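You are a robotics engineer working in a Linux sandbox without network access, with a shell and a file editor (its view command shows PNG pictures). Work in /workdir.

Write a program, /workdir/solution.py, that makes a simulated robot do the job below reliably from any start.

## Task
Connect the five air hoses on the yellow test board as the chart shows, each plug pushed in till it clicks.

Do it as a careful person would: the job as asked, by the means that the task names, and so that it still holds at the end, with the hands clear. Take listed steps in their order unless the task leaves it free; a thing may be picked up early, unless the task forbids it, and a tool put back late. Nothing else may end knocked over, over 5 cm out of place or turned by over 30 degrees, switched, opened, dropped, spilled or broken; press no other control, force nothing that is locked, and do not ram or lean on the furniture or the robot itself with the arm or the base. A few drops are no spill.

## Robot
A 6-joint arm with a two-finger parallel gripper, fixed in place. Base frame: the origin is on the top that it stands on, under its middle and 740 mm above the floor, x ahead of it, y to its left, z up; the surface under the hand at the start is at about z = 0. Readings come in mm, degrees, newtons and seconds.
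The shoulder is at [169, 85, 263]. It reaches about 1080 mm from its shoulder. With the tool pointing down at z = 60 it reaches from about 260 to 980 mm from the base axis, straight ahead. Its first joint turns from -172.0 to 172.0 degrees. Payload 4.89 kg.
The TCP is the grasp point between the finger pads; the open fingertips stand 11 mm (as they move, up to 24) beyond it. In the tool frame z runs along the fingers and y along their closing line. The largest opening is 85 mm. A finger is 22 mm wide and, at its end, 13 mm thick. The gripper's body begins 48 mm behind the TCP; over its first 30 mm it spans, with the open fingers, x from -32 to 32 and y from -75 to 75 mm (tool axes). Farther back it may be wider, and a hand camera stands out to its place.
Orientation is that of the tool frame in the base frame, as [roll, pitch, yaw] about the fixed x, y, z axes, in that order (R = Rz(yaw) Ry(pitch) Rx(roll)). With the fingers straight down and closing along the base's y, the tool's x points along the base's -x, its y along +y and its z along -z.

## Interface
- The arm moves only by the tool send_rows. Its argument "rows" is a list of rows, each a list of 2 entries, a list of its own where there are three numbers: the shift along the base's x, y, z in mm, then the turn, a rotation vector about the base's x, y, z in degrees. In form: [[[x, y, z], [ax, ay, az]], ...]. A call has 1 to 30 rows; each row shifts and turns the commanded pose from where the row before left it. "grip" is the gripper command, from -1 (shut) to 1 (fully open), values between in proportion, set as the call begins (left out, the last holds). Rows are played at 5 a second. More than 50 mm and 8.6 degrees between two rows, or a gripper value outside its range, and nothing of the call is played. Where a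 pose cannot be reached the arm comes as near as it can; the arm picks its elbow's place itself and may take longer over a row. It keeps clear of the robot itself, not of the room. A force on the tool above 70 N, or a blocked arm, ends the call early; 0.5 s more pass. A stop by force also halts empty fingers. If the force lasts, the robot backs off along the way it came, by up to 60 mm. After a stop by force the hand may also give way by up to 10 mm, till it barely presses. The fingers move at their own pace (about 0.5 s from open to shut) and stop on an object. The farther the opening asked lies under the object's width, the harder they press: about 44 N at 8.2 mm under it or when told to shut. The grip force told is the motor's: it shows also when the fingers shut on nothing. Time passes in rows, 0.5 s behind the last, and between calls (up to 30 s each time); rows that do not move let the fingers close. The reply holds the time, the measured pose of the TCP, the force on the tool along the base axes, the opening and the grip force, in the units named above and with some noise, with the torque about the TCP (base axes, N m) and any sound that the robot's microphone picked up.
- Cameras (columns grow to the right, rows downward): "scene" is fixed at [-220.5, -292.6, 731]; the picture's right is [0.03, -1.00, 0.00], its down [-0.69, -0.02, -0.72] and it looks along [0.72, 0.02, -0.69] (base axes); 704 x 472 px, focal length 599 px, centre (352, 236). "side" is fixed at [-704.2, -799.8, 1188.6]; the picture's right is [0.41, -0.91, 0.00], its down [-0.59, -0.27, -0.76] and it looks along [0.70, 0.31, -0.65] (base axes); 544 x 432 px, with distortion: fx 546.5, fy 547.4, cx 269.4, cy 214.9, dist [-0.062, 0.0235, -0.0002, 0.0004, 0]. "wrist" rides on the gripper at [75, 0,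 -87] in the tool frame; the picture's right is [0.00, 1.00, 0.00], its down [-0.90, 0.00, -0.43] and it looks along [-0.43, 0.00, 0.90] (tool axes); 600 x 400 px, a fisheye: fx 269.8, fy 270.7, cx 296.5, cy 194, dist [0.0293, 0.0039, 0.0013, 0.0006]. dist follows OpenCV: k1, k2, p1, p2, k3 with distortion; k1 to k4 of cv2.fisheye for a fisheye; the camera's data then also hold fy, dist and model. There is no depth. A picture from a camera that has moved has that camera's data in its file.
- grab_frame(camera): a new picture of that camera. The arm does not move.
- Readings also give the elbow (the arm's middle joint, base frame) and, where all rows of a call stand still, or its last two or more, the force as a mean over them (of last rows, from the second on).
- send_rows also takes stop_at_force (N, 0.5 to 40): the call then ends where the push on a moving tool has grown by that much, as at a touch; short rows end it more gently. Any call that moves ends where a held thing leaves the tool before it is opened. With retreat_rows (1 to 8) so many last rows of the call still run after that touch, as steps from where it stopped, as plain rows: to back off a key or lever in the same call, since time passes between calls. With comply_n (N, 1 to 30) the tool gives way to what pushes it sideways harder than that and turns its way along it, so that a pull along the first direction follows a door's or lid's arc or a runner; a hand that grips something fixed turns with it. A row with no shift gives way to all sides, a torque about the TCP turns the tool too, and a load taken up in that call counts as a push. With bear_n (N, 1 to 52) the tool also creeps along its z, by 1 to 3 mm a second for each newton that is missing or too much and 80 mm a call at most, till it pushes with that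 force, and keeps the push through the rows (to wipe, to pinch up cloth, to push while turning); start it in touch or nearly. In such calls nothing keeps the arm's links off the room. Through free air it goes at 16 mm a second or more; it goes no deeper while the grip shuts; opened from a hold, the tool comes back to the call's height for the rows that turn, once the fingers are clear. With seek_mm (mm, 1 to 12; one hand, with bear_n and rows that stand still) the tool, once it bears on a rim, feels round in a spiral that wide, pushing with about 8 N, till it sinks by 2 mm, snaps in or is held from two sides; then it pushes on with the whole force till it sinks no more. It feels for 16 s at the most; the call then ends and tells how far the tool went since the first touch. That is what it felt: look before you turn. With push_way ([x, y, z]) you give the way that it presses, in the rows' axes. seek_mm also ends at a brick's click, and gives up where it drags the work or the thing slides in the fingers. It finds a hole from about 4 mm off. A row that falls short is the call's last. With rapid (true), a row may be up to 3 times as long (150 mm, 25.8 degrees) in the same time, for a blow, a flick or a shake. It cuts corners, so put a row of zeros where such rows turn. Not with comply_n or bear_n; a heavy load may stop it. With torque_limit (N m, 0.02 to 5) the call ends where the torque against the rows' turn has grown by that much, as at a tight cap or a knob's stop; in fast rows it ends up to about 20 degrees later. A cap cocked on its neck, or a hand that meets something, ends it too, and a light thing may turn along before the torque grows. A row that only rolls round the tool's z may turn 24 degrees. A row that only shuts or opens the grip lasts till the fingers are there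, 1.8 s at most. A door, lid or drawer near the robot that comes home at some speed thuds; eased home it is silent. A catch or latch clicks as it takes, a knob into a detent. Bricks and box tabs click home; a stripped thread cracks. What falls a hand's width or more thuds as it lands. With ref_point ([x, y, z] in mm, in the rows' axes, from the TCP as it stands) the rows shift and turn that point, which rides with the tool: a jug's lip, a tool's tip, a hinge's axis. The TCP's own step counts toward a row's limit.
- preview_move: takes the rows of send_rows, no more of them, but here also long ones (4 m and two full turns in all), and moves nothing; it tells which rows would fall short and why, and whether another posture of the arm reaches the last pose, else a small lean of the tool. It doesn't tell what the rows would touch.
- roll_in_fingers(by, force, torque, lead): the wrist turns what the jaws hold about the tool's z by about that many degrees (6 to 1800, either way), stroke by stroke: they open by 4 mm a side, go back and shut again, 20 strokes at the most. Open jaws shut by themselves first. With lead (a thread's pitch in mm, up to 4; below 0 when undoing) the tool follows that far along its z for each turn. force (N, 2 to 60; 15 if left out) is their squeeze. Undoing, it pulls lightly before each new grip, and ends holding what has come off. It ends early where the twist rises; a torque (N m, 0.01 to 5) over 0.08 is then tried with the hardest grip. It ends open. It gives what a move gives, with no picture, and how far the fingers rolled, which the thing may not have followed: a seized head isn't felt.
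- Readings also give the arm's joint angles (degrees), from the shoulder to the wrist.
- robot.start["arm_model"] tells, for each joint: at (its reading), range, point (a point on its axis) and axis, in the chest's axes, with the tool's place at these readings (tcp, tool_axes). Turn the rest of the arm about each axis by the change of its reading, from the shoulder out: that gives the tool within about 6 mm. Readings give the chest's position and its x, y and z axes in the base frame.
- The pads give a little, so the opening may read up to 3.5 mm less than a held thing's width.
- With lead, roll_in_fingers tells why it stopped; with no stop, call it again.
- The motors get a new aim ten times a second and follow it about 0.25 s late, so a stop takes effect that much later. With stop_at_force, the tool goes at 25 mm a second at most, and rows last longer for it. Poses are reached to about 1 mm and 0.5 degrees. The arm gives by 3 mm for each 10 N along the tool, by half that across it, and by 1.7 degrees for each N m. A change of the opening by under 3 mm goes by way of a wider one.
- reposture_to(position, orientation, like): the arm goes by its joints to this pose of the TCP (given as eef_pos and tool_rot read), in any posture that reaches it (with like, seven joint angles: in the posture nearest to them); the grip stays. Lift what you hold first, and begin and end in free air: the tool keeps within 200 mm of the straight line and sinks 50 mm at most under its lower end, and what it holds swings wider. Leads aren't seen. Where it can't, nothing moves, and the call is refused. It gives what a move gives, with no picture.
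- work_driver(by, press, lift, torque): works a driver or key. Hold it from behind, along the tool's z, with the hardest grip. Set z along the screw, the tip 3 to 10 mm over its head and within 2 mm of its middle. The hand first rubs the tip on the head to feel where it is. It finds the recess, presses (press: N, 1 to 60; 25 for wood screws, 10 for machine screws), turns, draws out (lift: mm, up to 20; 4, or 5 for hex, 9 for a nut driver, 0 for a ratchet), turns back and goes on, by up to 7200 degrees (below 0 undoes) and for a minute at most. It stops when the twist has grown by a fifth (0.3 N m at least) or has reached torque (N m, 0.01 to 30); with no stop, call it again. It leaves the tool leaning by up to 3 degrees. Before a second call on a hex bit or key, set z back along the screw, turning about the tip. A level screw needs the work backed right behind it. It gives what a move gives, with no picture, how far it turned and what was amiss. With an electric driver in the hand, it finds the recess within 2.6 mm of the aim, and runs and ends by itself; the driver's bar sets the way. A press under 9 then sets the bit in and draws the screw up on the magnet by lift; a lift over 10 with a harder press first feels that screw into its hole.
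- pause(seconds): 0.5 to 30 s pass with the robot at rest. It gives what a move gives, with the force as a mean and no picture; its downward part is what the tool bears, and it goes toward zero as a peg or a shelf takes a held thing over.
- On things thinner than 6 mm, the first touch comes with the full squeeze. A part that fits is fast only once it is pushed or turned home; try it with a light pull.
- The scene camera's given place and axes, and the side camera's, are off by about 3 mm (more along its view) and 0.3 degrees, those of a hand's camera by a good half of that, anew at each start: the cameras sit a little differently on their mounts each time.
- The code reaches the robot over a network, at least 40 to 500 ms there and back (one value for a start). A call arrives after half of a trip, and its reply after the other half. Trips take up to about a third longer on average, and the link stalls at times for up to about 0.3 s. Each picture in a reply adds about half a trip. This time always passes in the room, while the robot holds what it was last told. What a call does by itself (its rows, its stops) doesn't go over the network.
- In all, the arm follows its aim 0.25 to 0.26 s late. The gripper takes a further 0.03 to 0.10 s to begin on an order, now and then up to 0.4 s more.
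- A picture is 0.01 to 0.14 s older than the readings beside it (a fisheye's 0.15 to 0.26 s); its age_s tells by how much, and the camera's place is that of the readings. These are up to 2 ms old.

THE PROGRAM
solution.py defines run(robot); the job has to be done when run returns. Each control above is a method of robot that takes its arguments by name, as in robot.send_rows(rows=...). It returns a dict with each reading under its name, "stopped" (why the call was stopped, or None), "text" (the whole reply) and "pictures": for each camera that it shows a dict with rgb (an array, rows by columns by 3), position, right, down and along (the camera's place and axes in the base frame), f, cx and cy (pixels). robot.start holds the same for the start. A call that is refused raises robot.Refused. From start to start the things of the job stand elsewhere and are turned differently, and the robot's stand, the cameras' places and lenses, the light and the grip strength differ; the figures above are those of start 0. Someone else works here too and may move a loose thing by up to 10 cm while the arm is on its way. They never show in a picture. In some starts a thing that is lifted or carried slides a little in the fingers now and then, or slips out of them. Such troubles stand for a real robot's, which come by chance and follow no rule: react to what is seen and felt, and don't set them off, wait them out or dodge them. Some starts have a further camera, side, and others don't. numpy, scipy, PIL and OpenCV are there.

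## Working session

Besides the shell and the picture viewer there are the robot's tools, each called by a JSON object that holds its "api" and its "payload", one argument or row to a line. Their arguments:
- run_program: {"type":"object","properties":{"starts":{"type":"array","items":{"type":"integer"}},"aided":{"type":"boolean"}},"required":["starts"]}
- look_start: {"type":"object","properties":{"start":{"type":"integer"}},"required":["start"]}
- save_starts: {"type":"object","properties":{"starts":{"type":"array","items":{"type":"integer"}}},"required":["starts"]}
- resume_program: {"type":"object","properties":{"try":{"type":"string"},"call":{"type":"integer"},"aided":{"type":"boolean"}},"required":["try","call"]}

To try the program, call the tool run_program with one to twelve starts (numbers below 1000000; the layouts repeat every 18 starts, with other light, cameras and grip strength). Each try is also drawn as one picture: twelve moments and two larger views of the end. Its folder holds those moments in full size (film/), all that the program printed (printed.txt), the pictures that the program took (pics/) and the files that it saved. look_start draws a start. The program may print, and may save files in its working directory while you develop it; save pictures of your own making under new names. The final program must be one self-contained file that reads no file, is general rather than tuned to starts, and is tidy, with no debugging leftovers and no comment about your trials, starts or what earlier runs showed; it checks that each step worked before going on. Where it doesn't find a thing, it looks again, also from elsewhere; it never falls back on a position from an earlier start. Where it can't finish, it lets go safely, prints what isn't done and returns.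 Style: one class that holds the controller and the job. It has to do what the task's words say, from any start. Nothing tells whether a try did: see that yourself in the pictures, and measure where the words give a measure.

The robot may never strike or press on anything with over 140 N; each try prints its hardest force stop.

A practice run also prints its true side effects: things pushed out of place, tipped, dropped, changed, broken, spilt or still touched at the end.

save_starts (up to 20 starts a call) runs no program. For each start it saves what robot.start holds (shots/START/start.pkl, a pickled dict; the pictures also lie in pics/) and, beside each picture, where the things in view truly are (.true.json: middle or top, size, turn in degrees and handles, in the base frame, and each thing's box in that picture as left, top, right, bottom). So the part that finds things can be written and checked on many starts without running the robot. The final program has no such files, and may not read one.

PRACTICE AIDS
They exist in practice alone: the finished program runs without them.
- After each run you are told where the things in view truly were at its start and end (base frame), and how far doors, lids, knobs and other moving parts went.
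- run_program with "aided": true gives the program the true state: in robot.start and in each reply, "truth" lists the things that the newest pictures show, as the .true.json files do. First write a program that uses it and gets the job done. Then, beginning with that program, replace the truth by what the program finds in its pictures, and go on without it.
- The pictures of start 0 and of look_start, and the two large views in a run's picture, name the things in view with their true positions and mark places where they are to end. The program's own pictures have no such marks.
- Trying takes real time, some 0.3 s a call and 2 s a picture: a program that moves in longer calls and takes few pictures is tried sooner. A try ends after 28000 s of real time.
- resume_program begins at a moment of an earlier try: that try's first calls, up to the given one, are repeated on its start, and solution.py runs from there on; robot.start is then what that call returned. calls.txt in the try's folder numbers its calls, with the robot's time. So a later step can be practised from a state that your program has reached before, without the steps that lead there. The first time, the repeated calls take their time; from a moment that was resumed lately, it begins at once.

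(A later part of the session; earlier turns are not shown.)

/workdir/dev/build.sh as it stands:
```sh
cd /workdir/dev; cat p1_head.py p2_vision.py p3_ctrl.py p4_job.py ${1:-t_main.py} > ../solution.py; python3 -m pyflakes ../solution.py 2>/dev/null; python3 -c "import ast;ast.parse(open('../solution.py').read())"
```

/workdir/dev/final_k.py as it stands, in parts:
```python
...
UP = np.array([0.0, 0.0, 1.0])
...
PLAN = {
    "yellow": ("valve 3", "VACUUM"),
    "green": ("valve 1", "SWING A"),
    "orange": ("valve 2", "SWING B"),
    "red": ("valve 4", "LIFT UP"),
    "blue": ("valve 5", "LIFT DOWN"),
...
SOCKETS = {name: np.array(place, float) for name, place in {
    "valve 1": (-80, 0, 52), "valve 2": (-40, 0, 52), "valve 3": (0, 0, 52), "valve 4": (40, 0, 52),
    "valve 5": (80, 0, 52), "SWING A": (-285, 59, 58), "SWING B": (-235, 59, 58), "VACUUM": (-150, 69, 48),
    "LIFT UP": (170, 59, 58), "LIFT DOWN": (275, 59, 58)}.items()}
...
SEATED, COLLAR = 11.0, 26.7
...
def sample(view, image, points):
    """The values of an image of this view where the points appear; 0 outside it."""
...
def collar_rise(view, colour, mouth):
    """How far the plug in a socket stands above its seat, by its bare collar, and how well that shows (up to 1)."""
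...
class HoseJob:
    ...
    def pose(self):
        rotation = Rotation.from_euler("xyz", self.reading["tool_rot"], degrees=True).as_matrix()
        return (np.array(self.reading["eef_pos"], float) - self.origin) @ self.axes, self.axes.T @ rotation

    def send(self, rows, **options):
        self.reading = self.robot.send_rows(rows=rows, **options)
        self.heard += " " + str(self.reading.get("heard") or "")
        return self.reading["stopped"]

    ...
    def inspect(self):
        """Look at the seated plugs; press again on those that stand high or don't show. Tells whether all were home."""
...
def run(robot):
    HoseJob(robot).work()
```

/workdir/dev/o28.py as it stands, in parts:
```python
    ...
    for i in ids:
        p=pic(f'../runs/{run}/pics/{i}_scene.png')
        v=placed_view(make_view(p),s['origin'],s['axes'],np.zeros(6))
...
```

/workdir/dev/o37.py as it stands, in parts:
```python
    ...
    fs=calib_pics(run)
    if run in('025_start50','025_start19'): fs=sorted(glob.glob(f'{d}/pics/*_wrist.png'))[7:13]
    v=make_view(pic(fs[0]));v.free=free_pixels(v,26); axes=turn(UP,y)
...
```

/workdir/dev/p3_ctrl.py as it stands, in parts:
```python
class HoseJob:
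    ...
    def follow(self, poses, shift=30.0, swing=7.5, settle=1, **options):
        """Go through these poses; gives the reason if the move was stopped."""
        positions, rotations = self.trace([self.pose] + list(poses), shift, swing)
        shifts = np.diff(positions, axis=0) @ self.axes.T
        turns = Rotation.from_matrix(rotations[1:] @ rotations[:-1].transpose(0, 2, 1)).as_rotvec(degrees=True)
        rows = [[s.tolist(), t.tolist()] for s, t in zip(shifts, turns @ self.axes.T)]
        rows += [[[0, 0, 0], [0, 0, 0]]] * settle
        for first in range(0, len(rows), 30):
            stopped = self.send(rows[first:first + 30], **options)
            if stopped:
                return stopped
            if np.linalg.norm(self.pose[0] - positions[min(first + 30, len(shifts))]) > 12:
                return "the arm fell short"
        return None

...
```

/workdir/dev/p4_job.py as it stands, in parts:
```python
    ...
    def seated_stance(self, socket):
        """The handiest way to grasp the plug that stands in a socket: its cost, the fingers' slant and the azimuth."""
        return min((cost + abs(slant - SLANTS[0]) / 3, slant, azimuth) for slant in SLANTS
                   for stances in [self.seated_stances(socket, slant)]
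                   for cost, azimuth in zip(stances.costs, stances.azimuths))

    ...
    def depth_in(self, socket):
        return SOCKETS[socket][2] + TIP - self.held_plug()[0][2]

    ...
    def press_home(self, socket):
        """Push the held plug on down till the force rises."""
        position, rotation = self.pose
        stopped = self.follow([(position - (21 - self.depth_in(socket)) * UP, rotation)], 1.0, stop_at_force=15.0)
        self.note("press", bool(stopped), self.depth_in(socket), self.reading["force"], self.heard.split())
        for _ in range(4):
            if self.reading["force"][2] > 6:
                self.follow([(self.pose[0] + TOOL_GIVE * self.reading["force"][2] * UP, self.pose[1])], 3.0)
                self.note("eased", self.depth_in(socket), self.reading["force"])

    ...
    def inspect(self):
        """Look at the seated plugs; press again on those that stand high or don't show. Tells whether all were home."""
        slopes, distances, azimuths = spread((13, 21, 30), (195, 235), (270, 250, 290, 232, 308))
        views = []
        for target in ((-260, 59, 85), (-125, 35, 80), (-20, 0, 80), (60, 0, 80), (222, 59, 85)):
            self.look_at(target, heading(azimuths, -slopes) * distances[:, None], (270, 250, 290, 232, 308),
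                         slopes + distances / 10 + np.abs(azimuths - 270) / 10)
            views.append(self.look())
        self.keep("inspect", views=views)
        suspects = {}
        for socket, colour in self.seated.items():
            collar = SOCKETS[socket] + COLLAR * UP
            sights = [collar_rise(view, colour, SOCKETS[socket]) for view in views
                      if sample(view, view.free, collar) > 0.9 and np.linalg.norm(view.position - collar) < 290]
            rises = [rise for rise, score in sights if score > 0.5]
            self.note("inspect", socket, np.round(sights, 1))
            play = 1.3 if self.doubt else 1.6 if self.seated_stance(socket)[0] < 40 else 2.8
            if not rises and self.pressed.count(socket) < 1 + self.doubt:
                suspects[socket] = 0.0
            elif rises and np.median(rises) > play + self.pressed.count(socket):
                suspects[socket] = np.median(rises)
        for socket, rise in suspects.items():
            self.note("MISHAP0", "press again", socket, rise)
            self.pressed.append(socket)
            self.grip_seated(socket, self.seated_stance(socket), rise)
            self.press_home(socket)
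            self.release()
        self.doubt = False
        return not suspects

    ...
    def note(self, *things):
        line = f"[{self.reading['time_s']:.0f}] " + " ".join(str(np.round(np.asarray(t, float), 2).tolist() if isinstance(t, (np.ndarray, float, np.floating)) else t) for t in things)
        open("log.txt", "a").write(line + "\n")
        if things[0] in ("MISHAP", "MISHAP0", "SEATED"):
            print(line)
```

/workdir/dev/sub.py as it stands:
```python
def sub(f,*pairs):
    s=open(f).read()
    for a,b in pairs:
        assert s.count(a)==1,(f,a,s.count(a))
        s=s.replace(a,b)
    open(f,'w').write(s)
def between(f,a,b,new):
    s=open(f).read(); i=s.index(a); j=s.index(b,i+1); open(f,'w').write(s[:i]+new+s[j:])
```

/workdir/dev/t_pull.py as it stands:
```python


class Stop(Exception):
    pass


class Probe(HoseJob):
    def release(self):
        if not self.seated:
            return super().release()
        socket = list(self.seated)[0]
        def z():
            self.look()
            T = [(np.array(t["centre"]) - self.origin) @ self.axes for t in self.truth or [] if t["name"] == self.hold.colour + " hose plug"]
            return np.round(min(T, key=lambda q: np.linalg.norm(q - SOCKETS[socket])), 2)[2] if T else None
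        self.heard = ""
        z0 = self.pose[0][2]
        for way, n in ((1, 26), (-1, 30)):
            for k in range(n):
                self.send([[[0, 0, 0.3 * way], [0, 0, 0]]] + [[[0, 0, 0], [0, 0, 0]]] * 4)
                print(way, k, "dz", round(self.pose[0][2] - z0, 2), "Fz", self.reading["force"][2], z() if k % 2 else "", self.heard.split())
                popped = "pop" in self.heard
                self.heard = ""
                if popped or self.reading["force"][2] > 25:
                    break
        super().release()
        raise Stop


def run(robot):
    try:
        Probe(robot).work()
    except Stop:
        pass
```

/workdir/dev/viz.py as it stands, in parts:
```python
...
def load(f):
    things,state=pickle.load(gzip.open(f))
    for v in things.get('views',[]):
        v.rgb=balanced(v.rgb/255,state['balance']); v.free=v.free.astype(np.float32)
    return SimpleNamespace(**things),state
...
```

{"api": "run_program", "payload": {
  "starts": [139],
  "aided": true
}}

```text
start 139: the program ran to its end; ended at 227 s after 131 calls; force stops 0; side effects: none; picture: runs/037_start139/film.png
truly, at the start (base frame, mm): green air hose middle [104.0, 453.0, 4.0]; green hose plug middle [135.0, 265.0, 7.0], turned -76.0 degrees; green hose plug middle [84.0, 643.0, 7.0], turned -82.0 degrees; orange air hose middle [265.0, 533.0, 4.0]; orange hose plug middle [277.0, 342.0, 7.0], turned -93.0 degrees; orange hose plug middle [252.0, 723.0, 7.0], turned -90.0 degrees; yellow air hose middle [168.0, 352.0, 4.0]; yellow hose plug middle [148.0, 162.0, 7.0], turned -103.0 degrees; yellow hose plug middle [186.0, 542.0, 7.0], turned -100.0 degrees; red air hose middle [142.0, 558.0, 4.0]; red hose plug middle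 [137.0, 367.0, 7.0], turned -82.0 degrees; red hose plug middle [140.0, 748.0, 7.0], turned -95.0 degrees; blue air hose middle [224.0, 477.0, 4.0]; blue hose plug middle [241.0, 287.0, 7.0], turned -72.0 degrees; blue hose plug middle [207.0, 667.0, 7.0], turned -107.0 degrees; air plan chart middle [-173.0, 418.0, 133.0], turned 91.0 degrees
truly, at the end (base frame, mm): green air hose middle [104.0, 453.0, 4.0]; green hose plug middle [135.0, 265.0, 7.0], turned -58.0 degrees; green hose plug middle [84.0, 643.0, 7.0], turned -82.0 degrees; orange air hose middle [265.0, 533.0, 4.0]; orange hose plug middle [277.0, 342.0, 7.0], turned -93.0 degrees; orange hose plug middle [252.0, 723.0, 7.0], turned -90.0 degrees; yellow air hose middle [111.0, 382.0, 103.0]; yellow hose plug middle [213.0, 263.0, 14.0], turned 136.0 degrees; yellow hose plug middle [29.0, 480.0, 63.0], turned 125.0 degrees; red air hose middle [142.0, 558.0, 4.0]; red hose plug middle [137.0, 367.0, 7.0], turned -82.0 degrees; red hose plug middle [140.0, 748.0, 7.0], turned -95.0 degrees; blue air hose middle [224.0, 477.0, 4.0]; blue hose plug middle [241.0, 287.0, 7.0], turned -72.0 degrees; blue hose plug middle [207.0, 667.0, 7.0], turned -107.0 degrees; air plan chart middle [-173.0, 418.0, 133.0], turned 91.0 degrees
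1 0 dz 0.2 Fz -0.4  []
1 1 dz 0.2 Fz -0.6 61.36 []
1 2 dz 0.2 Fz -4.3  []
1 3 dz 0.2 Fz -3.7 61.36 []
1 4 dz 0.2 Fz -9.4  []
1 5 dz 0.2 Fz -8.6 61.36 []
1 6 dz 0.3 Fz -8.5  []
1 7 dz 0.3 Fz -8.3 61.36 []
1 8 dz 0.4 Fz -8.1  []
1 9 dz 0.4 Fz -8.7 61.36 []
1 10 dz 1.4 Fz -10.1  []
1 11 dz 1.4 Fz -9.6 62.36 []
1 12 dz 1.4 Fz -9.4  []
1 13 dz 2.4 Fz -8.9 63.36 []
1 14 dz 2.4 Fz -8.9  []
1 15 dz 3.2 Fz -9.5 64.36 []
1 16 dz 3.2 Fz -8.7  []
1 17 dz 3.2 Fz -8.5 64.36 []
1 18 dz 5.6 Fz -3.6  []
1 19 dz 5.7 Fz -2.1 67.36 []
1 20 dz 5.7 Fz -3.4  []
1 21 dz 5.7 Fz -2.4 67.36 []
1 22 dz 5.7 Fz -3.2  []
1 23 dz 5.7 Fz -4.3 67.36 []
1 24 dz 5.7 Fz -4.5  []
1 25 dz 7.0 Fz -2.7 68.36 []
-1 0 dz 7.0 Fz -2.4  []
-1 1 dz 7.0 Fz -3.1 68.36 []
-1 2 dz 7.0 Fz -2.8  []
-1 3 dz 7.0 Fz -2.2 68.36 []
-1 4 dz 7.0 Fz 0.3  []
-1 5 dz 6.8 Fz 2.9 68.36 []
-1 6 dz 6.8 Fz 2.8  []
-1 7 dz 6.1 Fz 4.6 67.36 []
-1 8 dz 6.1 Fz 4.3  []
-1 9 dz 6.1 Fz 4.0 67.36 []
-1 10 dz 6.1 Fz 5.3  []
-1 11 dz 5.8 Fz 5.6 67.36 []
-1 12 dz 5.7 Fz 5.5  []
-1 13 dz 5.1 Fz 7.2 66.36 []
-1 14 dz 5.1 Fz 7.7  []
-1 15 dz 5.1 Fz 7.5 66.36 []
-1 16 dz 4.9 Fz 8.5  []
-1 17 dz 4.7 Fz 9.2 66.36 []
-1 18 dz 4.7 Fz 10.1  []
-1 19 dz 4.6 Fz 9.8 66.36 []
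-1 20 dz 4.6 Fz 9.8  []
-1 21 dz 4.6 Fz 9.1 66.36 []
-1 22 dz 4.2 Fz 11.2  []
-1 23 dz 4.2 Fz 10.6 65.36 []
-1 24 dz 2.6 Fz 8.9  []
-1 25 dz 2.6 Fz 8.9 64.36 []
-1 26 dz 2.0 Fz 8.6  []
-1 27 dz 2.0 Fz 8.6 63.36 []
-1 28 dz 2.0 Fz 8.9  []
-1 29 dz 2.0 Fz 8.3 63.36 []
```

```bash
cd /workdir/dev; cp final_k.py ../solution.py
```

```text
(no output)
```

```bash
cd /workdir/dev; python3 - <<'E'
from sub import *
sub('t_pull.py',('''        for way, n in ((1, 26), (-1, 30)):
            for k in range(n):
                self.send([[[0, 0, 0.3 * way], [0, 0, 0]]] + [[[0, 0, 0], [0, 0, 0]]] * 4)
                print(way, k, "dz", round(self.pose[0][2] - z0, 2), "Fz", self.reading["force"][2], z() if k % 2 else "", self.heard.split())
                popped = "pop" in self.heard
                self.heard = ""
                if popped or self.reading["force"][2] > 25:
                    break
''','''        for way, n in ((1, 30), (-1, 70), (1, 30), (-1, 70)):
            out = []
            for k in range(n):
                self.send([[[0, 0, 0.6 if way > 0 else -0.35], [0, 0, 0]]] + [[[0, 0, 0], [0, 0, 0]]] * 3)
                out.append(f"{self.pose[0][2] - z0:.1f}/{self.reading['force'][2]:.0f}" + self.heard.strip())
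                popped = "pop" in self.heard
                self.heard = ""
                if popped or self.reading["force"][2] > 28 or self.pose[0][2] - z0 > 10.5 and way > 0:
                    break
            print(way, *out, z())
'''))
E
sh build.sh t_pull.py; cat > o72.py <<'E'
import glob,re,sys,ast,numpy as np
R=[]
for d in sorted(glob.glob('/workdir/runs/0%s_*/log.txt'%sys.argv[1])):
    L=open(d).read().splitlines(); ins={}
    for l in L:
        m=re.match(r'\[\d+\] inspect (.*?) (\[.*)',l)
        if m and m[1] not in ins:
            v=[r for r,s in ast.literal_eval(m[2]) if s>.5]; ins[m[1]]=np.median(v) if v else np.nan
    firsts=[re.match(r'\[\d+\] landing \S+ (.*) \S+ \S+$',l)[1] for l in L if '] landing ' in l]
    sw=[m[1] for l in L for m in [re.search(r'grip seated (\w+(?: [A-Z1-5]+\b(?!\.))?)',l)] if m]
    for s,r in ins.items(): R.append((r,s,s in firsts,s in sw,d[14:-8]))
import collections
G=collections.defaultdict(list)
for r,s,f,w,d in R: G[(s,f,w)].append(r)
for k in sorted(G): print(k,len(G[k]),np.nanpercentile(G[k],[10,50,90,100]).round(1))
for r in sorted(r for r in R if r[0]>1.1): print(r)
E
python3 o72.py "[23][45689]"
```

```text
('LIFT DOWN', False, False) 61 [-0.6 -0.1  0.3  0.6]
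('LIFT DOWN', True, False) 5 [-0.2  0.   0.3  0.3]
('LIFT DOWN', True, True) 1 [-0.4 -0.4 -0.4 -0.4]
('LIFT UP', False, False) 63 [-0.4  0.   0.4  0.7]
('LIFT UP', False, True) 4 [-0.2 -0.1  0.2  0.2]
('LIFT UP', True, False) 1 [0.6 0.6 0.6 0.6]
('SWING A', False, False) 68 [-0.5 -0.   0.4  0.6]
('SWING B', False, False) 56 [-0.4 -0.   0.6  0.9]
('SWING B', False, True) 2 [1.4 1.6 1.9 2. ]
('SWING B', True, False) 7 [-0.4 -0.2 -0.1  0.2]
('SWING B', True, True) 3 [ 0.2  0.4  9.6 11.9]
('VACUUM', False, False) 62 [-0.5  0.   0.4  1.4]
('VACUUM', False, True) 6 [-0.2 -0.1  1.1  2.2]
('valve 1', True, False) 50 [-0.   0.3  0.9  0.9]
('valve 1', True, True) 18 [-0.4  0.   0.5  0.7]
('valve 2', False, False) 8 [-0.2  0.   0.1  0.2]
('valve 2', True, False) 58 [-0.   0.4  0.9  1.3]
('valve 2', True, True) 2 [-0.5 -0.3 -0.1  0. ]
('valve 3', True, False) 61 [0.  0.6 1.  1.5]
('valve 3', True, True) 7 [-0.3  0.1  0.4  0.5]
('valve 4', False, True) 1 [0.1 0.1 0.1 0.1]
('valve 4', True, False) 64 [0.1 0.5 1.  1.5]
('valve 4', True, True) 3 [0.2 1.4 1.5 1.5]
('valve 5', False, False) 3 [-0.6 -0.2  0.2  0.2]
('valve 5', True, False) 62 [-0.3 -0.   0.4  0.7]
('valve 5', True, True) 3 [-0.1  0.2  0.2  0.2]
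(np.float64(1.15), 'valve 3', True, False, '026_start58')
(np.float64(1.2), 'valve 3', True, False, '028_start86')
(np.float64(1.2), 'valve 3', True, False, '029_start103')
(np.float64(1.2), 'valve 3', True, False, '035_start142')
(np.float64(1.2), 'valve 4', True, False, '028_start86')
(np.float64(1.25), 'valve 4', True, False, '026_start58')
(np.float64(1.3), 'valve 2', True, False, '035_start139')
(np.float64(1.35), 'SWING B', False, True, '024_start35')
(np.float64(1.35), 'VACUUM', False, False, '028_start88')
(np.float64(1.4), 'valve 4', True, True, '025_start45')
(np.float64(1.5), 'valve 3', True, False, '026_start50')
(np.float64(1.5), 'valve 4', True, False, '035_start143')
(np.float64(1.5), 'valve 4', True, True, '025_start51')
(np.float64(1.95), 'SWING B', False, True, '024_start27')
(np.float64(2.2), 'VACUUM', False, True, '026_start65')
(np.float64(11.9), 'SWING B', True, True, '035_start142')
```

{"api": "run_program", "payload": {
  "starts": [139],
  "aided": true
}}

```text
start 139: the program ran to its end; ended at 390 s after 221 calls; force stops 0; side effects: none; picture: runs/038_start139/film.png
truly, at the start (base frame, mm): green air hose middle [104.0, 453.0, 4.0]; green hose plug middle [135.0, 265.0, 7.0], turned -76.0 degrees; green hose plug middle [84.0, 643.0, 7.0], turned -82.0 degrees; orange air hose middle [265.0, 533.0, 4.0]; orange hose plug middle [277.0, 342.0, 7.0], turned -93.0 degrees; orange hose plug middle [252.0, 723.0, 7.0], turned -90.0 degrees; yellow air hose middle [168.0, 352.0, 4.0]; yellow hose plug middle [148.0, 162.0, 7.0], turned -103.0 degrees; yellow hose plug middle [186.0, 542.0, 7.0], turned -100.0 degrees; red air hose middle [142.0, 558.0, 4.0]; red hose plug middle [137.0, 367.0, 7.0],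 turned -82.0 degrees; red hose plug middle [140.0, 748.0, 7.0], turned -95.0 degrees; blue air hose middle [224.0, 477.0, 4.0]; blue hose plug middle [241.0, 287.0, 7.0], turned -72.0 degrees; blue hose plug middle [207.0, 667.0, 7.0], turned -107.0 degrees; air plan chart middle [-173.0, 418.0, 133.0], turned 91.0 degrees
truly, at the end (base frame, mm): green air hose middle [104.0, 453.0, 4.0]; green hose plug middle [135.0, 265.0, 7.0], turned -84.0 degrees; green hose plug middle [84.0, 643.0, 7.0], turned -82.0 degrees; orange air hose middle [265.0, 533.0, 4.0]; orange hose plug middle [277.0, 342.0, 7.0], turned -93.0 degrees; orange hose plug middle [252.0, 723.0, 7.0], turned -90.0 degrees; yellow air hose middle [90.0, 368.0, 102.0]; yellow hose plug middle [159.0, 227.0, 14.0], turned 110.0 degrees; yellow hose plug middle [29.0, 480.0, 61.0], turned 124.0 degrees; red air hose middle [142.0, 558.0, 4.0]; red hose plug middle [137.0, 367.0, 7.0], turned -82.0 degrees; red hose plug middle [140.0, 748.0, 7.0], turned -95.0 degrees; blue air hose middle [224.0, 477.0, 4.0]; blue hose plug middle [241.0, 287.0, 7.0], turned -72.0 degrees; blue hose plug middle [207.0, 667.0, 7.0], turned -107.0 degrees; air plan chart middle [-173.0, 418.0, 133.0], turned 91.0 degrees
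1 0.1/-4 0.1/-3 0.1/-5 0.3/-8 0.6/-9 1.1/-10 1.1/-9 2.0/-9 3.0/-9 3.0/-8 5.1/-2 5.2/-4 6.5/-3 6.7/-3 8.6/1 8.6/0 9.5/-2pop 71.28
-1 9.5/-1 9.5/-0 9.5/1 9.5/1 9.0/3 9.0/2 8.3/3 8.3/2 6.9/0 6.9/1 6.9/0 6.9/1 6.6/3 6.6/3 6.6/3 6.6/3 5.8/4 5.4/6 5.3/7 5.3/6 5.2/6 5.2/7 5.2/6 4.7/9 4.4/9 4.4/10 4.4/9 4.4/10 3.8/11 3.8/11 3.7/10 2.2/10 2.1/7 1.9/9 1.9/9 1.9/8 0.9/9snap 0.9/9 0.9/9 0.8/8 0.8/8 0.6/8 0.6/8 -0.3/10 -0.3/13 -0.3/14 -0.4/13 -0.4/13 -0.4/12 -0.4/12 -0.4/16 -0.4/15 -0.5/19 -0.5/20 -0.5/22 -0.5/23 -0.5/22 -0.5/22 -0.5/21 -0.6/25 -0.6/26 -0.6/26 -0.6/29 61.28
1 -0.6/26 -0.6/23 -0.6/23 -0.5/20 -0.5/19 -0.5/20 -0.5/16 -0.5/13 -0.4/9 -0.4/9 -0.4/6 -0.4/7 -0.4/3 -0.3/-0 -0.3/0 -0.3/0 -0.3/-3 -0.2/-8 -0.2/-9 0.6/-10 1.6/-10 1.6/-9 2.8/-9 5.2/-3 5.2/-2 5.3/-5 6.7/-3 6.7/-3 7.0/-4 9.1/0pop 70.28
-1 8.7/4 8.8/-0 8.3/2 8.3/3 8.3/2 8.1/3 8.1/4 6.8/2 6.8/3 6.8/3 6.8/2 6.5/3 6.3/4 5.5/6 5.5/5 5.2/6 5.2/5 5.2/6 5.1/6 5.0/7 4.5/8 4.5/8 4.5/7 4.5/7 4.2/8 4.2/9 4.2/9 4.0/9 3.9/10 3.4/13 3.4/11 3.4/11 3.4/11 1.8/9 1.4/9 0.2/9snap 0.2/8 0.2/8 0.0/9 0.0/9 -0.4/12 -0.4/12 -0.4/12 -0.4/11 -0.4/11 -0.4/11 -0.4/12 -0.4/15 -0.5/16 -0.5/15 -0.5/19 -0.5/19 -0.5/22 -0.6/22 -0.6/23 -0.6/22 -0.6/23 -0.5/22 -0.6/26 -0.6/25 -0.6/25 -0.7/30 61.28
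```

```bash
cd /workdir/dev; cp final_k.py ../solution.py
```

```text
(no output)
```

```bash
cd /workdir/dev; cat > o73.py <<'E'
import pickle,gzip,glob,sys,collections,re
from viz import *
HOME={s:round(m[2]+9) for s,m in SOCKETS.items()}
T=[]
for d in sorted(glob.glob('/workdir/runs/0%s_*'%sys.argv[1])):
    hist=collections.defaultdict(list)
    for k in sorted(glob.glob(d+'/k*.pkl')):
        t,s=pickle.load(gzip.open(k))
        if not s.get('truth'): continue
        for sock,c in s['seated'].items():
            for x in s['truth']:
                if x['name']==c+' hose plug':
                    q=(np.array(x['centre'])-s['origin'])@s['axes']
                    if np.linalg.norm((q-SOCKETS[sock])[:2])<4:
                        both=all(o in s['seated'] for o in PLAN[c])
                        hist[sock].append((k.split('_')[-1][0]+('2' if both else '1'),int(x['centre'][2]-HOME[sock])))
    for sock,h in hist.items(): T.append((d[14:],sock,h))
pickle.dump(T,open('/tmp/T.pkl','wb'))
E
python3 o73.py "3[45]"; python3 - <<'E'
import pickle,itertools
T=pickle.load(open('/tmp/T.pkl','rb')); print(len(T))
for d,s,h in T:
    if max(z for _,z in h)>0: print(d,s,' '.join(f'{t}:{z}' for t,z in h[:5]),'...',''.join(str(z) for _,z in h[5:]))
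E
```

```text
180
034_start131 LIFT DOWN i2:1 ... 
034_start134 LIFT UP s2:1 t2:1 h2:1 l2:1 t2:1 ... 111111111111111111111111
034_start136 valve 3 l1:1 t1:1 h1:1 s2:1 t2:1 ... 111111111111
034_start136 SWING A s2:0 t2:0 h2:0 l2:1 s2:1 ... 111
034_start137 LIFT UP s2:1 t2:1 h2:1 l2:1 t2:1 ... 1111111111111111111111111
034_start137 SWING A s2:0 t2:0 h2:0 h2:1 s2:1 ... 1111111
034_start137 valve 2 i2:1 ... 
034_start138 valve 4 l1:1 t1:1 h1:1 s2:1 t2:1 ... 11111111111111111111111
035_start141 valve 4 l1:1 t1:1 h1:1 s2:1 t2:1 ... 111111111111111111111111
035_start142 valve 3 l1:1 t1:1 h1:1 s2:1 t2:1 ... 111111111111111111111111
035_start142 valve 1 l1:1 t1:1 h1:1 s2:0 t2:0 ... 000000000000000000
035_start142 SWING A s2:0 t2:0 h2:0 l2:0 s2:0 ... 000000000001111
035_start142 SWING B l1:1 s1:1 h1:1 s2:1 t2:1 ... 1111101010
035_start143 valve 4 l1:1 t1:1 h1:1 s2:1 t2:1 ... 1111111111111111111111111
035_start143 SWING B i2:1 ... 
035_start146 valve 4 l1:1 t1:1 h1:1 s2:1 t2:1 ... 11111111111111111111111
035_start147 LIFT DOWN i2:1 ... 
```

```bash
cd /workdir/dev; sh build.sh; cat > o74.py <<'E'
import pickle,gzip,glob,sys,collections,re
from viz import *
HOME={s:round(m[2]+9) for s,m in SOCKETS.items()}
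R=[]
for k in sorted(glob.glob('/workdir/runs/0%s_*/k*inspect.pkl'%sys.argv[1])):
    t,s=load(k)
    truth={}
    for k2 in sorted(glob.glob(k.rsplit('/',1)[0]+'/k*.pkl'))[-6:]:
        if k2>k: break
        s2=pickle.load(gzip.open(k2))[1]
        for sock,c in s2['seated'].items():
            for x in s2.get('truth') or []:
                q=(np.array(x['centre'])-s['origin'])@s['axes']
                if x['name']==c+' hose plug' and np.linalg.norm((q-SOCKETS[sock])[:2])<4: truth[sock]=int(x['centre'][2]-HOME[sock])
    for sock,c in s['seated'].items():
        col=SOCKETS[sock]+COLLAR*UP
        m=[(i,*collar_rise(v,c,SOCKETS[sock])) for i,v in enumerate(t.views) if sample(v,v.free,col)>0.9 and np.linalg.norm(v.position-col)<290]
        R.append((k[14:],sock,truth.get(sock),m,s['origin'][2]))
pickle.dump(R,open('/tmp/R.pkl','wb'))
E
python3 o74.py "[23][4-9]"; python3 - <<'E'
import pickle,numpy as np,collections
R=pickle.load(open('/tmp/R.pkl','rb'))
G=collections.defaultdict(list); run=collections.defaultdict(list)
for k,s,t,m,oz in R:
    r=[x[1] for x in m if x[2]>.5]
    if r and t is not None: run[k].append((s,t,np.median(r),oz))
for k,L in run.items():
    med=np.median([x[2] for x in L])
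    for s,t,r,oz in L: G[(t,'raw')].append(r); G[(t,'rel')].append(r-med); G[(t,'oz')].append(r+oz); G[(t,'s',s)].append(r)
for k in sorted(G): print(k,len(G[k]),np.percentile(G[k],[0,5,50,95,100]).round(2),np.std(G[k]).round(2))
E
```

```text
(0, 'oz') 693 [-0.98 -0.45  0.08  0.69  1.11] 0.35
(0, 'raw') 693 [-1.17 -0.52  0.06  0.75  1.24] 0.39
(0, 'rel') 693 [-1.02 -0.52 -0.04  0.51  0.84] 0.31
(0, 's', 'LIFT DOWN') 65 [-1.17 -0.64 -0.23  0.32  0.52] 0.34
(0, 's', 'LIFT UP') 70 [-0.7  -0.55 -0.02  0.5   0.8 ] 0.31
(0, 's', 'SWING A') 77 [-0.85 -0.53 -0.1   0.51  0.65] 0.35
(0, 's', 'SWING B') 72 [-0.89 -0.47 -0.09  0.6   0.82] 0.35
(0, 's', 'VACUUM') 74 [-0.86 -0.63 -0.06  0.68  0.8 ] 0.37
(0, 's', 'valve 1') 62 [-0.56 -0.33  0.21  0.79  0.93] 0.33
(0, 's', 'valve 2') 76 [-0.64 -0.18  0.26  0.97  1.24] 0.39
(0, 's', 'valve 3') 62 [-0.5  -0.16  0.41  0.95  1.09] 0.36
(0, 's', 'valve 4') 55 [-0.29 -0.13  0.44  0.81  1.14] 0.27
(0, 's', 'valve 5') 80 [-0.71 -0.37  0.    0.47  0.67] 0.26
(1, 'oz') 127 [-0.42 -0.11  0.51  1.33  1.55] 0.41
(1, 'raw') 127 [-0.71 -0.12  0.47  1.23  1.47] 0.43
(1, 'rel') 127 [-0.39 -0.16  0.28  1.12  1.33] 0.4
(1, 's', 'LIFT DOWN') 18 [-0.71 -0.29  0.2   0.56  0.58] 0.32
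(1, 's', 'LIFT UP') 13 [-0.25 -0.17  0.09  0.62  0.68] 0.25
(1, 's', 'SWING A') 6 [0.1  0.11 0.26 0.49 0.51] 0.15
(1, 's', 'SWING B') 9 [0.36 0.37 0.5  1.11 1.29] 0.29
(1, 's', 'VACUUM') 2 [0.3  0.3  0.35 0.4  0.41] 0.05
(1, 's', 'valve 1') 21 [-0.38 -0.1   0.48  0.92  0.93] 0.33
(1, 's', 'valve 2') 7 [-0.08 -0.07  0.14  0.7   0.72] 0.3
(1, 's', 'valve 3') 21 [0.01 0.52 1.   1.28 1.32] 0.31
(1, 's', 'valve 4') 27 [-0.19  0.1   0.57  1.33  1.47] 0.41
(1, 's', 'valve 5') 3 [0.24 0.24 0.3  0.54 0.57] 0.14
(2, 'oz') 9 [1.42 1.43 1.57 2.3  2.38] 0.32
(2, 'raw') 9 [1.11 1.12 1.31 2.11 2.28] 0.38
(2, 'rel') 9 [1.03 1.04 1.23 2.08 2.26] 0.39
(2, 's', 'SWING B') 1 [1.83 1.83 1.83 1.83 1.83] 0.0
(2, 's', 'VACUUM') 7 [1.11 1.12 1.27 2.15 2.28] 0.41
(2, 's', 'valve 4') 1 [1.62 1.62 1.62 1.62 1.62] 0.0
```

```bash
cd /workdir/dev; python3 - <<'E'
from sub import *
sub('p4_job.py',('''        """Push the held plug on down till the force rises."""
        position, rotation = self.pose
        stopped = self.follow([(position - (21 - self.depth_in(socket)) * UP, rotation)], 1.0, stop_at_force=15.0)
''','''        """Push the held plug on down to its stop, firmly enough for one that rubs in its socket."""
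        position, rotation = self.pose
        stopped = self.follow([(position - (25 - self.depth_in(socket)) * UP, rotation)], 1.2, stop_at_force=28.0)
'''),
('play = 1.3 if self.doubt else 1.6 if self.seated_stance(socket)[0] < 40 else 2.8','play = 1.0 if self.doubt or self.seated_stance(socket)[0] < 40 else 1.4'))
sub('p3_ctrl.py',('''                return "the arm fell short"
''','''                self.note("short", self.pose[0], positions[min(first + 30, len(shifts))], self.reading["joint angles"], self.reading["text"][:300].replace("\\n", " "))
                return "the arm fell short"
'''))
E
sh build.sh; cat final_subs.py | head -60; tr '\n' ';' < ../runs/036_start158/calls.txt | sed 's/ s send_rows//g; s/ s grab_frame/g/g' | cut -c1-2600; ls ../runs/036_start158/pics | grep png | sed 's/_wrist.png//; s/_scene.png/s/' | tr '\n' ' '
```

```text
SUBS = [
    ("bare=False, errors=errors, grow=v[6], stub=stub)", "bare=False)"),
    (", votes=(round(abs(float(lead)), 1), round(float((a[i, 2].mean() - b[j, 2].mean()) * np.sign(lead))))))", "))"),
    (", touches={other: int(n[best]) for other, n in touches.items() if n[best]})", ")"),
    ("        self.truth = reply.get(\"truth\")\n", ""),
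    ("        view.raw = reply[\"pictures\"][\"wrist\"][\"rgb\"]\n", ""),
    ("touched = self.follow(", "self.follow("),
    ("stopped = self.follow([(position - (21 -", "self.follow([(position - (21 -"),
    ("for cost, spot, facing in sorted(lanes", "for _, spot, facing in sorted(lanes"),
]
1 1.5;2 7.6;3 7.9g;4 12.0;5 12.2g;6 14.8;7 15.1g;8 17.7;9 18.0g;10 21.3;11 21.6g;12 25.4;13 25.6g;14 31.6;15 31.9g;16 34.2;17 34.5g;18 36.4;19 36.6g;20 39.2;21 39.5g;22 54.6;23 54.9g;24 57.5;25 57.7g;26 60.4;27 60.7g;28 63.3;29 65.6;30 67.4;31 69.6;32 76.4;33 83.2;34 87.7;35 88.2g;36 90.1;37 92.0;38 95.8;39 96.2g;40 98.7;41 99.0g;42 100.8;43 101.1g;44 103.4;45 103.7g;46 123.6;47 123.9g;48 126.9;49 127.2g;50 130.1;51 130.3g;52 132.8;53 135.2;54 137.0;55 139.2;56 145.9;57 152.7;58 153.8;59 154.1g;60 155.9;61 157.9;62 161.3;63 161.6g;64 163.9;65 164.1g;66 166.1;67 166.4g;68 168.9;69 169.2g;70 189.1;71 189.3g;72 191.9;73 192.2g;74 195.0;75 195.2g;76 198.2;77 200.6;78 202.4;79 204.7;80 211.4;81 218.1;82 219.9;83 220.2g;84 221.9;85 223.8;86 227.3;87 227.5g;88 229.9;89 230.1g;90 232.1;91 232.3g;92 234.9;93 235.1g;94 255.6;95 255.9g;96 258.5;97 258.8g;98 261.5;99 261.7g;100 264.4;101 267.0;102 268.2;103 269.9;104 274.7;105 281.4;106 288.2;107 291.4;108 291.6g;109 294.8;110 299.8;111 301.3;112 303.5;113 305.5;114 315.3;115 319.3;116 321.8;117 323.3;118 325.3;119 331.5;120 331.8g;121 334.9;122 335.2g;123 338.1;124 338.3g;125 341.1;126 341.3g;127 343.9;128 346.3;129 348.4;130 350.2;131 355.6;132 355.9g;133 359.1;134 363.7;135 365.2;136 367.4;137 369.6;138 373.6;139 375.8;140 377.3;141 379.3;142 382.3;143 382.5g;144 385.2;145 385.5g;146 387.4;147 387.6g;148 390.0;149 390.2g;150 407.1;151 407.3g;152 410.3;153 410.6g;154 414.1;155 414.4g;156 417.0;157 419.4;158 421.4;159 426.2;160 433.0;161 439.8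;162 444.5;163 444.8g;164 448.0;165 452.3;166 453.9;167 456.0;168 458.4;169 462.9;170 465.3;171 466.8;172 468.8;173 475.0;174 475.2g;175 478.6;176 478.8g;177 481.7;178 482.0g;179 484.8;180 485.1g;181 487.6;182 490.0;183 491.7;184 493.5;185 500.3;186 503.9;187 504.1g;188 507.4;189 511.9;190 513.5;191 515.6;192 518.0;193 521.9;194 523.6;195 525.4;196 527.3;197 530.8;198 532.5;199 534.9;200 536.8;201 540.2;202 542.3;203 544.3;204 546.3;205 549.7;206 551.6;207 554.0;208 555.7;209 559.1;210 561.2;211 562.8;212 564.7;213 567.5;214 567.8g;215 570.1;216 570.4g;217 572.3;218 572.5g;219 575.1;220 575.4g;221 589.5;222 589.7g;223 592.7;224 593.0g;225 595.8;226 596.1g;227 598.5;228 600.9;229 602.7;230 607.4;231 614.1;232 620.9;233 623.5;234 623.7g;235 627.0;236 632.9;237 634.4;238 636.6;239 638.9;240 645.0;241 646.9;242 648.4;243 650.4;244 655.0;245 655.2g;246 663.5;247 667.2;248 667.4g;249 670.0;250 670.4g;251 677.9;252 681.7;253 681.9g;254 684.5;255 686.8;256 688.5;257 690.4;258 695.5;259 695.8g;260 699.0;261 704.2;262 705.7;263 707.9;264 709.6;265 718.9;266 722.8;267 725.8;268 727.4;269
000s 000_side.png 000 004 006 009 011 014 016 019 021 023 026 029 031 034 045s 050 052 054 057 060 062 064 075s 079 082 084 086 089 091 093 103s 107 109 112 114 117 119 121 132 146 148 150 153 159 171 174 176 178 181 183 185 194 206 208 211 213 220 250 252 254 256 258 260 263 271 283 287 289 292 298 314 316 318 321 323 325 327 336 349 352 354 357 365 393 395 397 399 401 403 405 416 418 420 422 425 427 429 438 450 452 454 456 459 461 464 471 483 485 487 489 491 
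```

View /workdir/runs/036_start158/film.png

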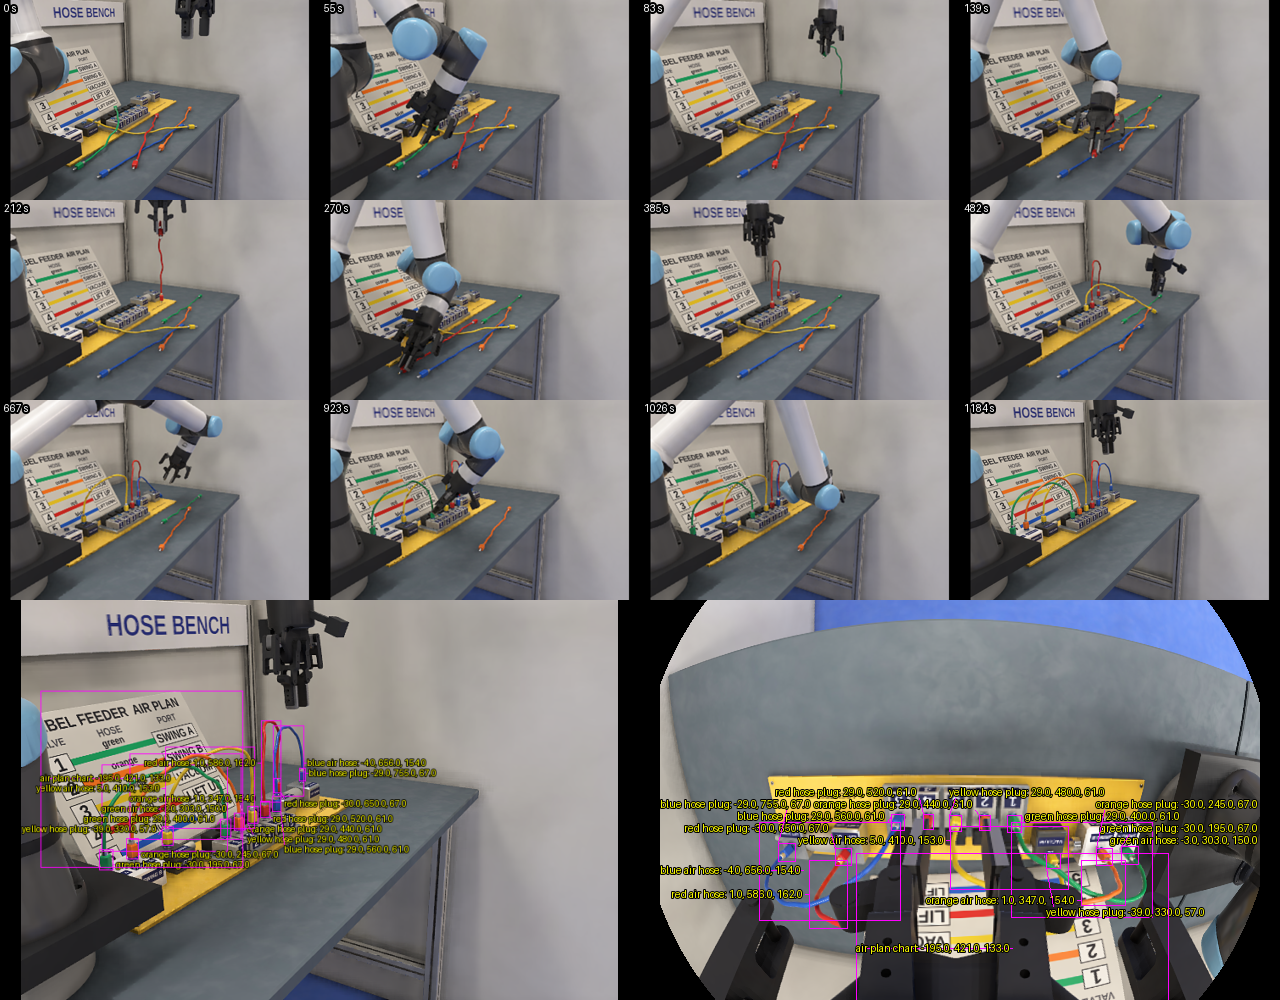

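```bash
cd /workdir/dev; sed -i 's/(position - (21 -/(position - (25 -/g' final_subs.py; sed -n '270,400p' ../runs/036_start158/calls.txt | tr '\n' ';' | sed 's/ s send_rows//g; s/ s grab_frame/g/g'
```

```text
270 730.3;271 731.6;272 732.6;273 735.7;274 735.9g;275 738.7;276 738.9g;277 740.9;278 741.1g;279 743.5;280 743.7g;281 759.0;282 759.3g;283 762.1;284 762.4g;285 765.0;286 765.3g;287 767.9;288 770.2;289 772.0;290 777.4;291 784.2;292 791.0;293 792.5;294 792.8g;295 796.0;296 800.0;297 801.6;298 803.7;299 805.7;300 812.6;301 816.6;302 819.5;303 821.1;304 823.1;305 827.3;306 827.6g;307 836.3;308 840.6;309 840.9g;310 843.8;311 844.0g;312 851.6;313 855.0;314 855.2g;315 857.7;316 860.1;317 861.9;318 863.8;319 870.5;320 875.5;321 875.8g;322 879.0;323 884.5;324 886.0;325 888.0;326 890.2;327 894.8;328 896.5;329 898.1;330 900.0;331 903.3;332 905.1;333 907.5;334 909.2;335 912.2;336 914.1;337 915.6;338 917.6;339 920.7;340 922.5;341 924.9;342 926.7;343 929.6;344 931.6;345 933.2;346 935.2;347 938.0;348 938.3g;349 940.7;350 940.9g;351 942.9;352 943.1g;353 945.7;354 945.9g;355 958.4;356 958.6g;357 961.5;358 961.7g;359 965.1;360 965.4g;361 968.1;362 970.4;363 972.2;364 981.3;365 982.4;366 983.5;367 985.1;368 987.1;369 990.5;370 990.8g;371 992.9;372 993.2g;373 995.3;374 995.6g;375 998.2;376 998.4g;377 1014.3;378 1016.3;379 1016.5g;380 1019.3;381 1019.6g;382 1023.0;383 1023.2g;384 1025.8;385 1028.2;386 1029.9;387 1037.9;388 1044.7;389 1051.4;390 1055.0;391 1055.2g;392 1058.5;393 1063.2;394 1064.8;395 1066.9;396 1069.1;397 1073.8;398 1075.5;399 1077.1;400 1079.1;
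```

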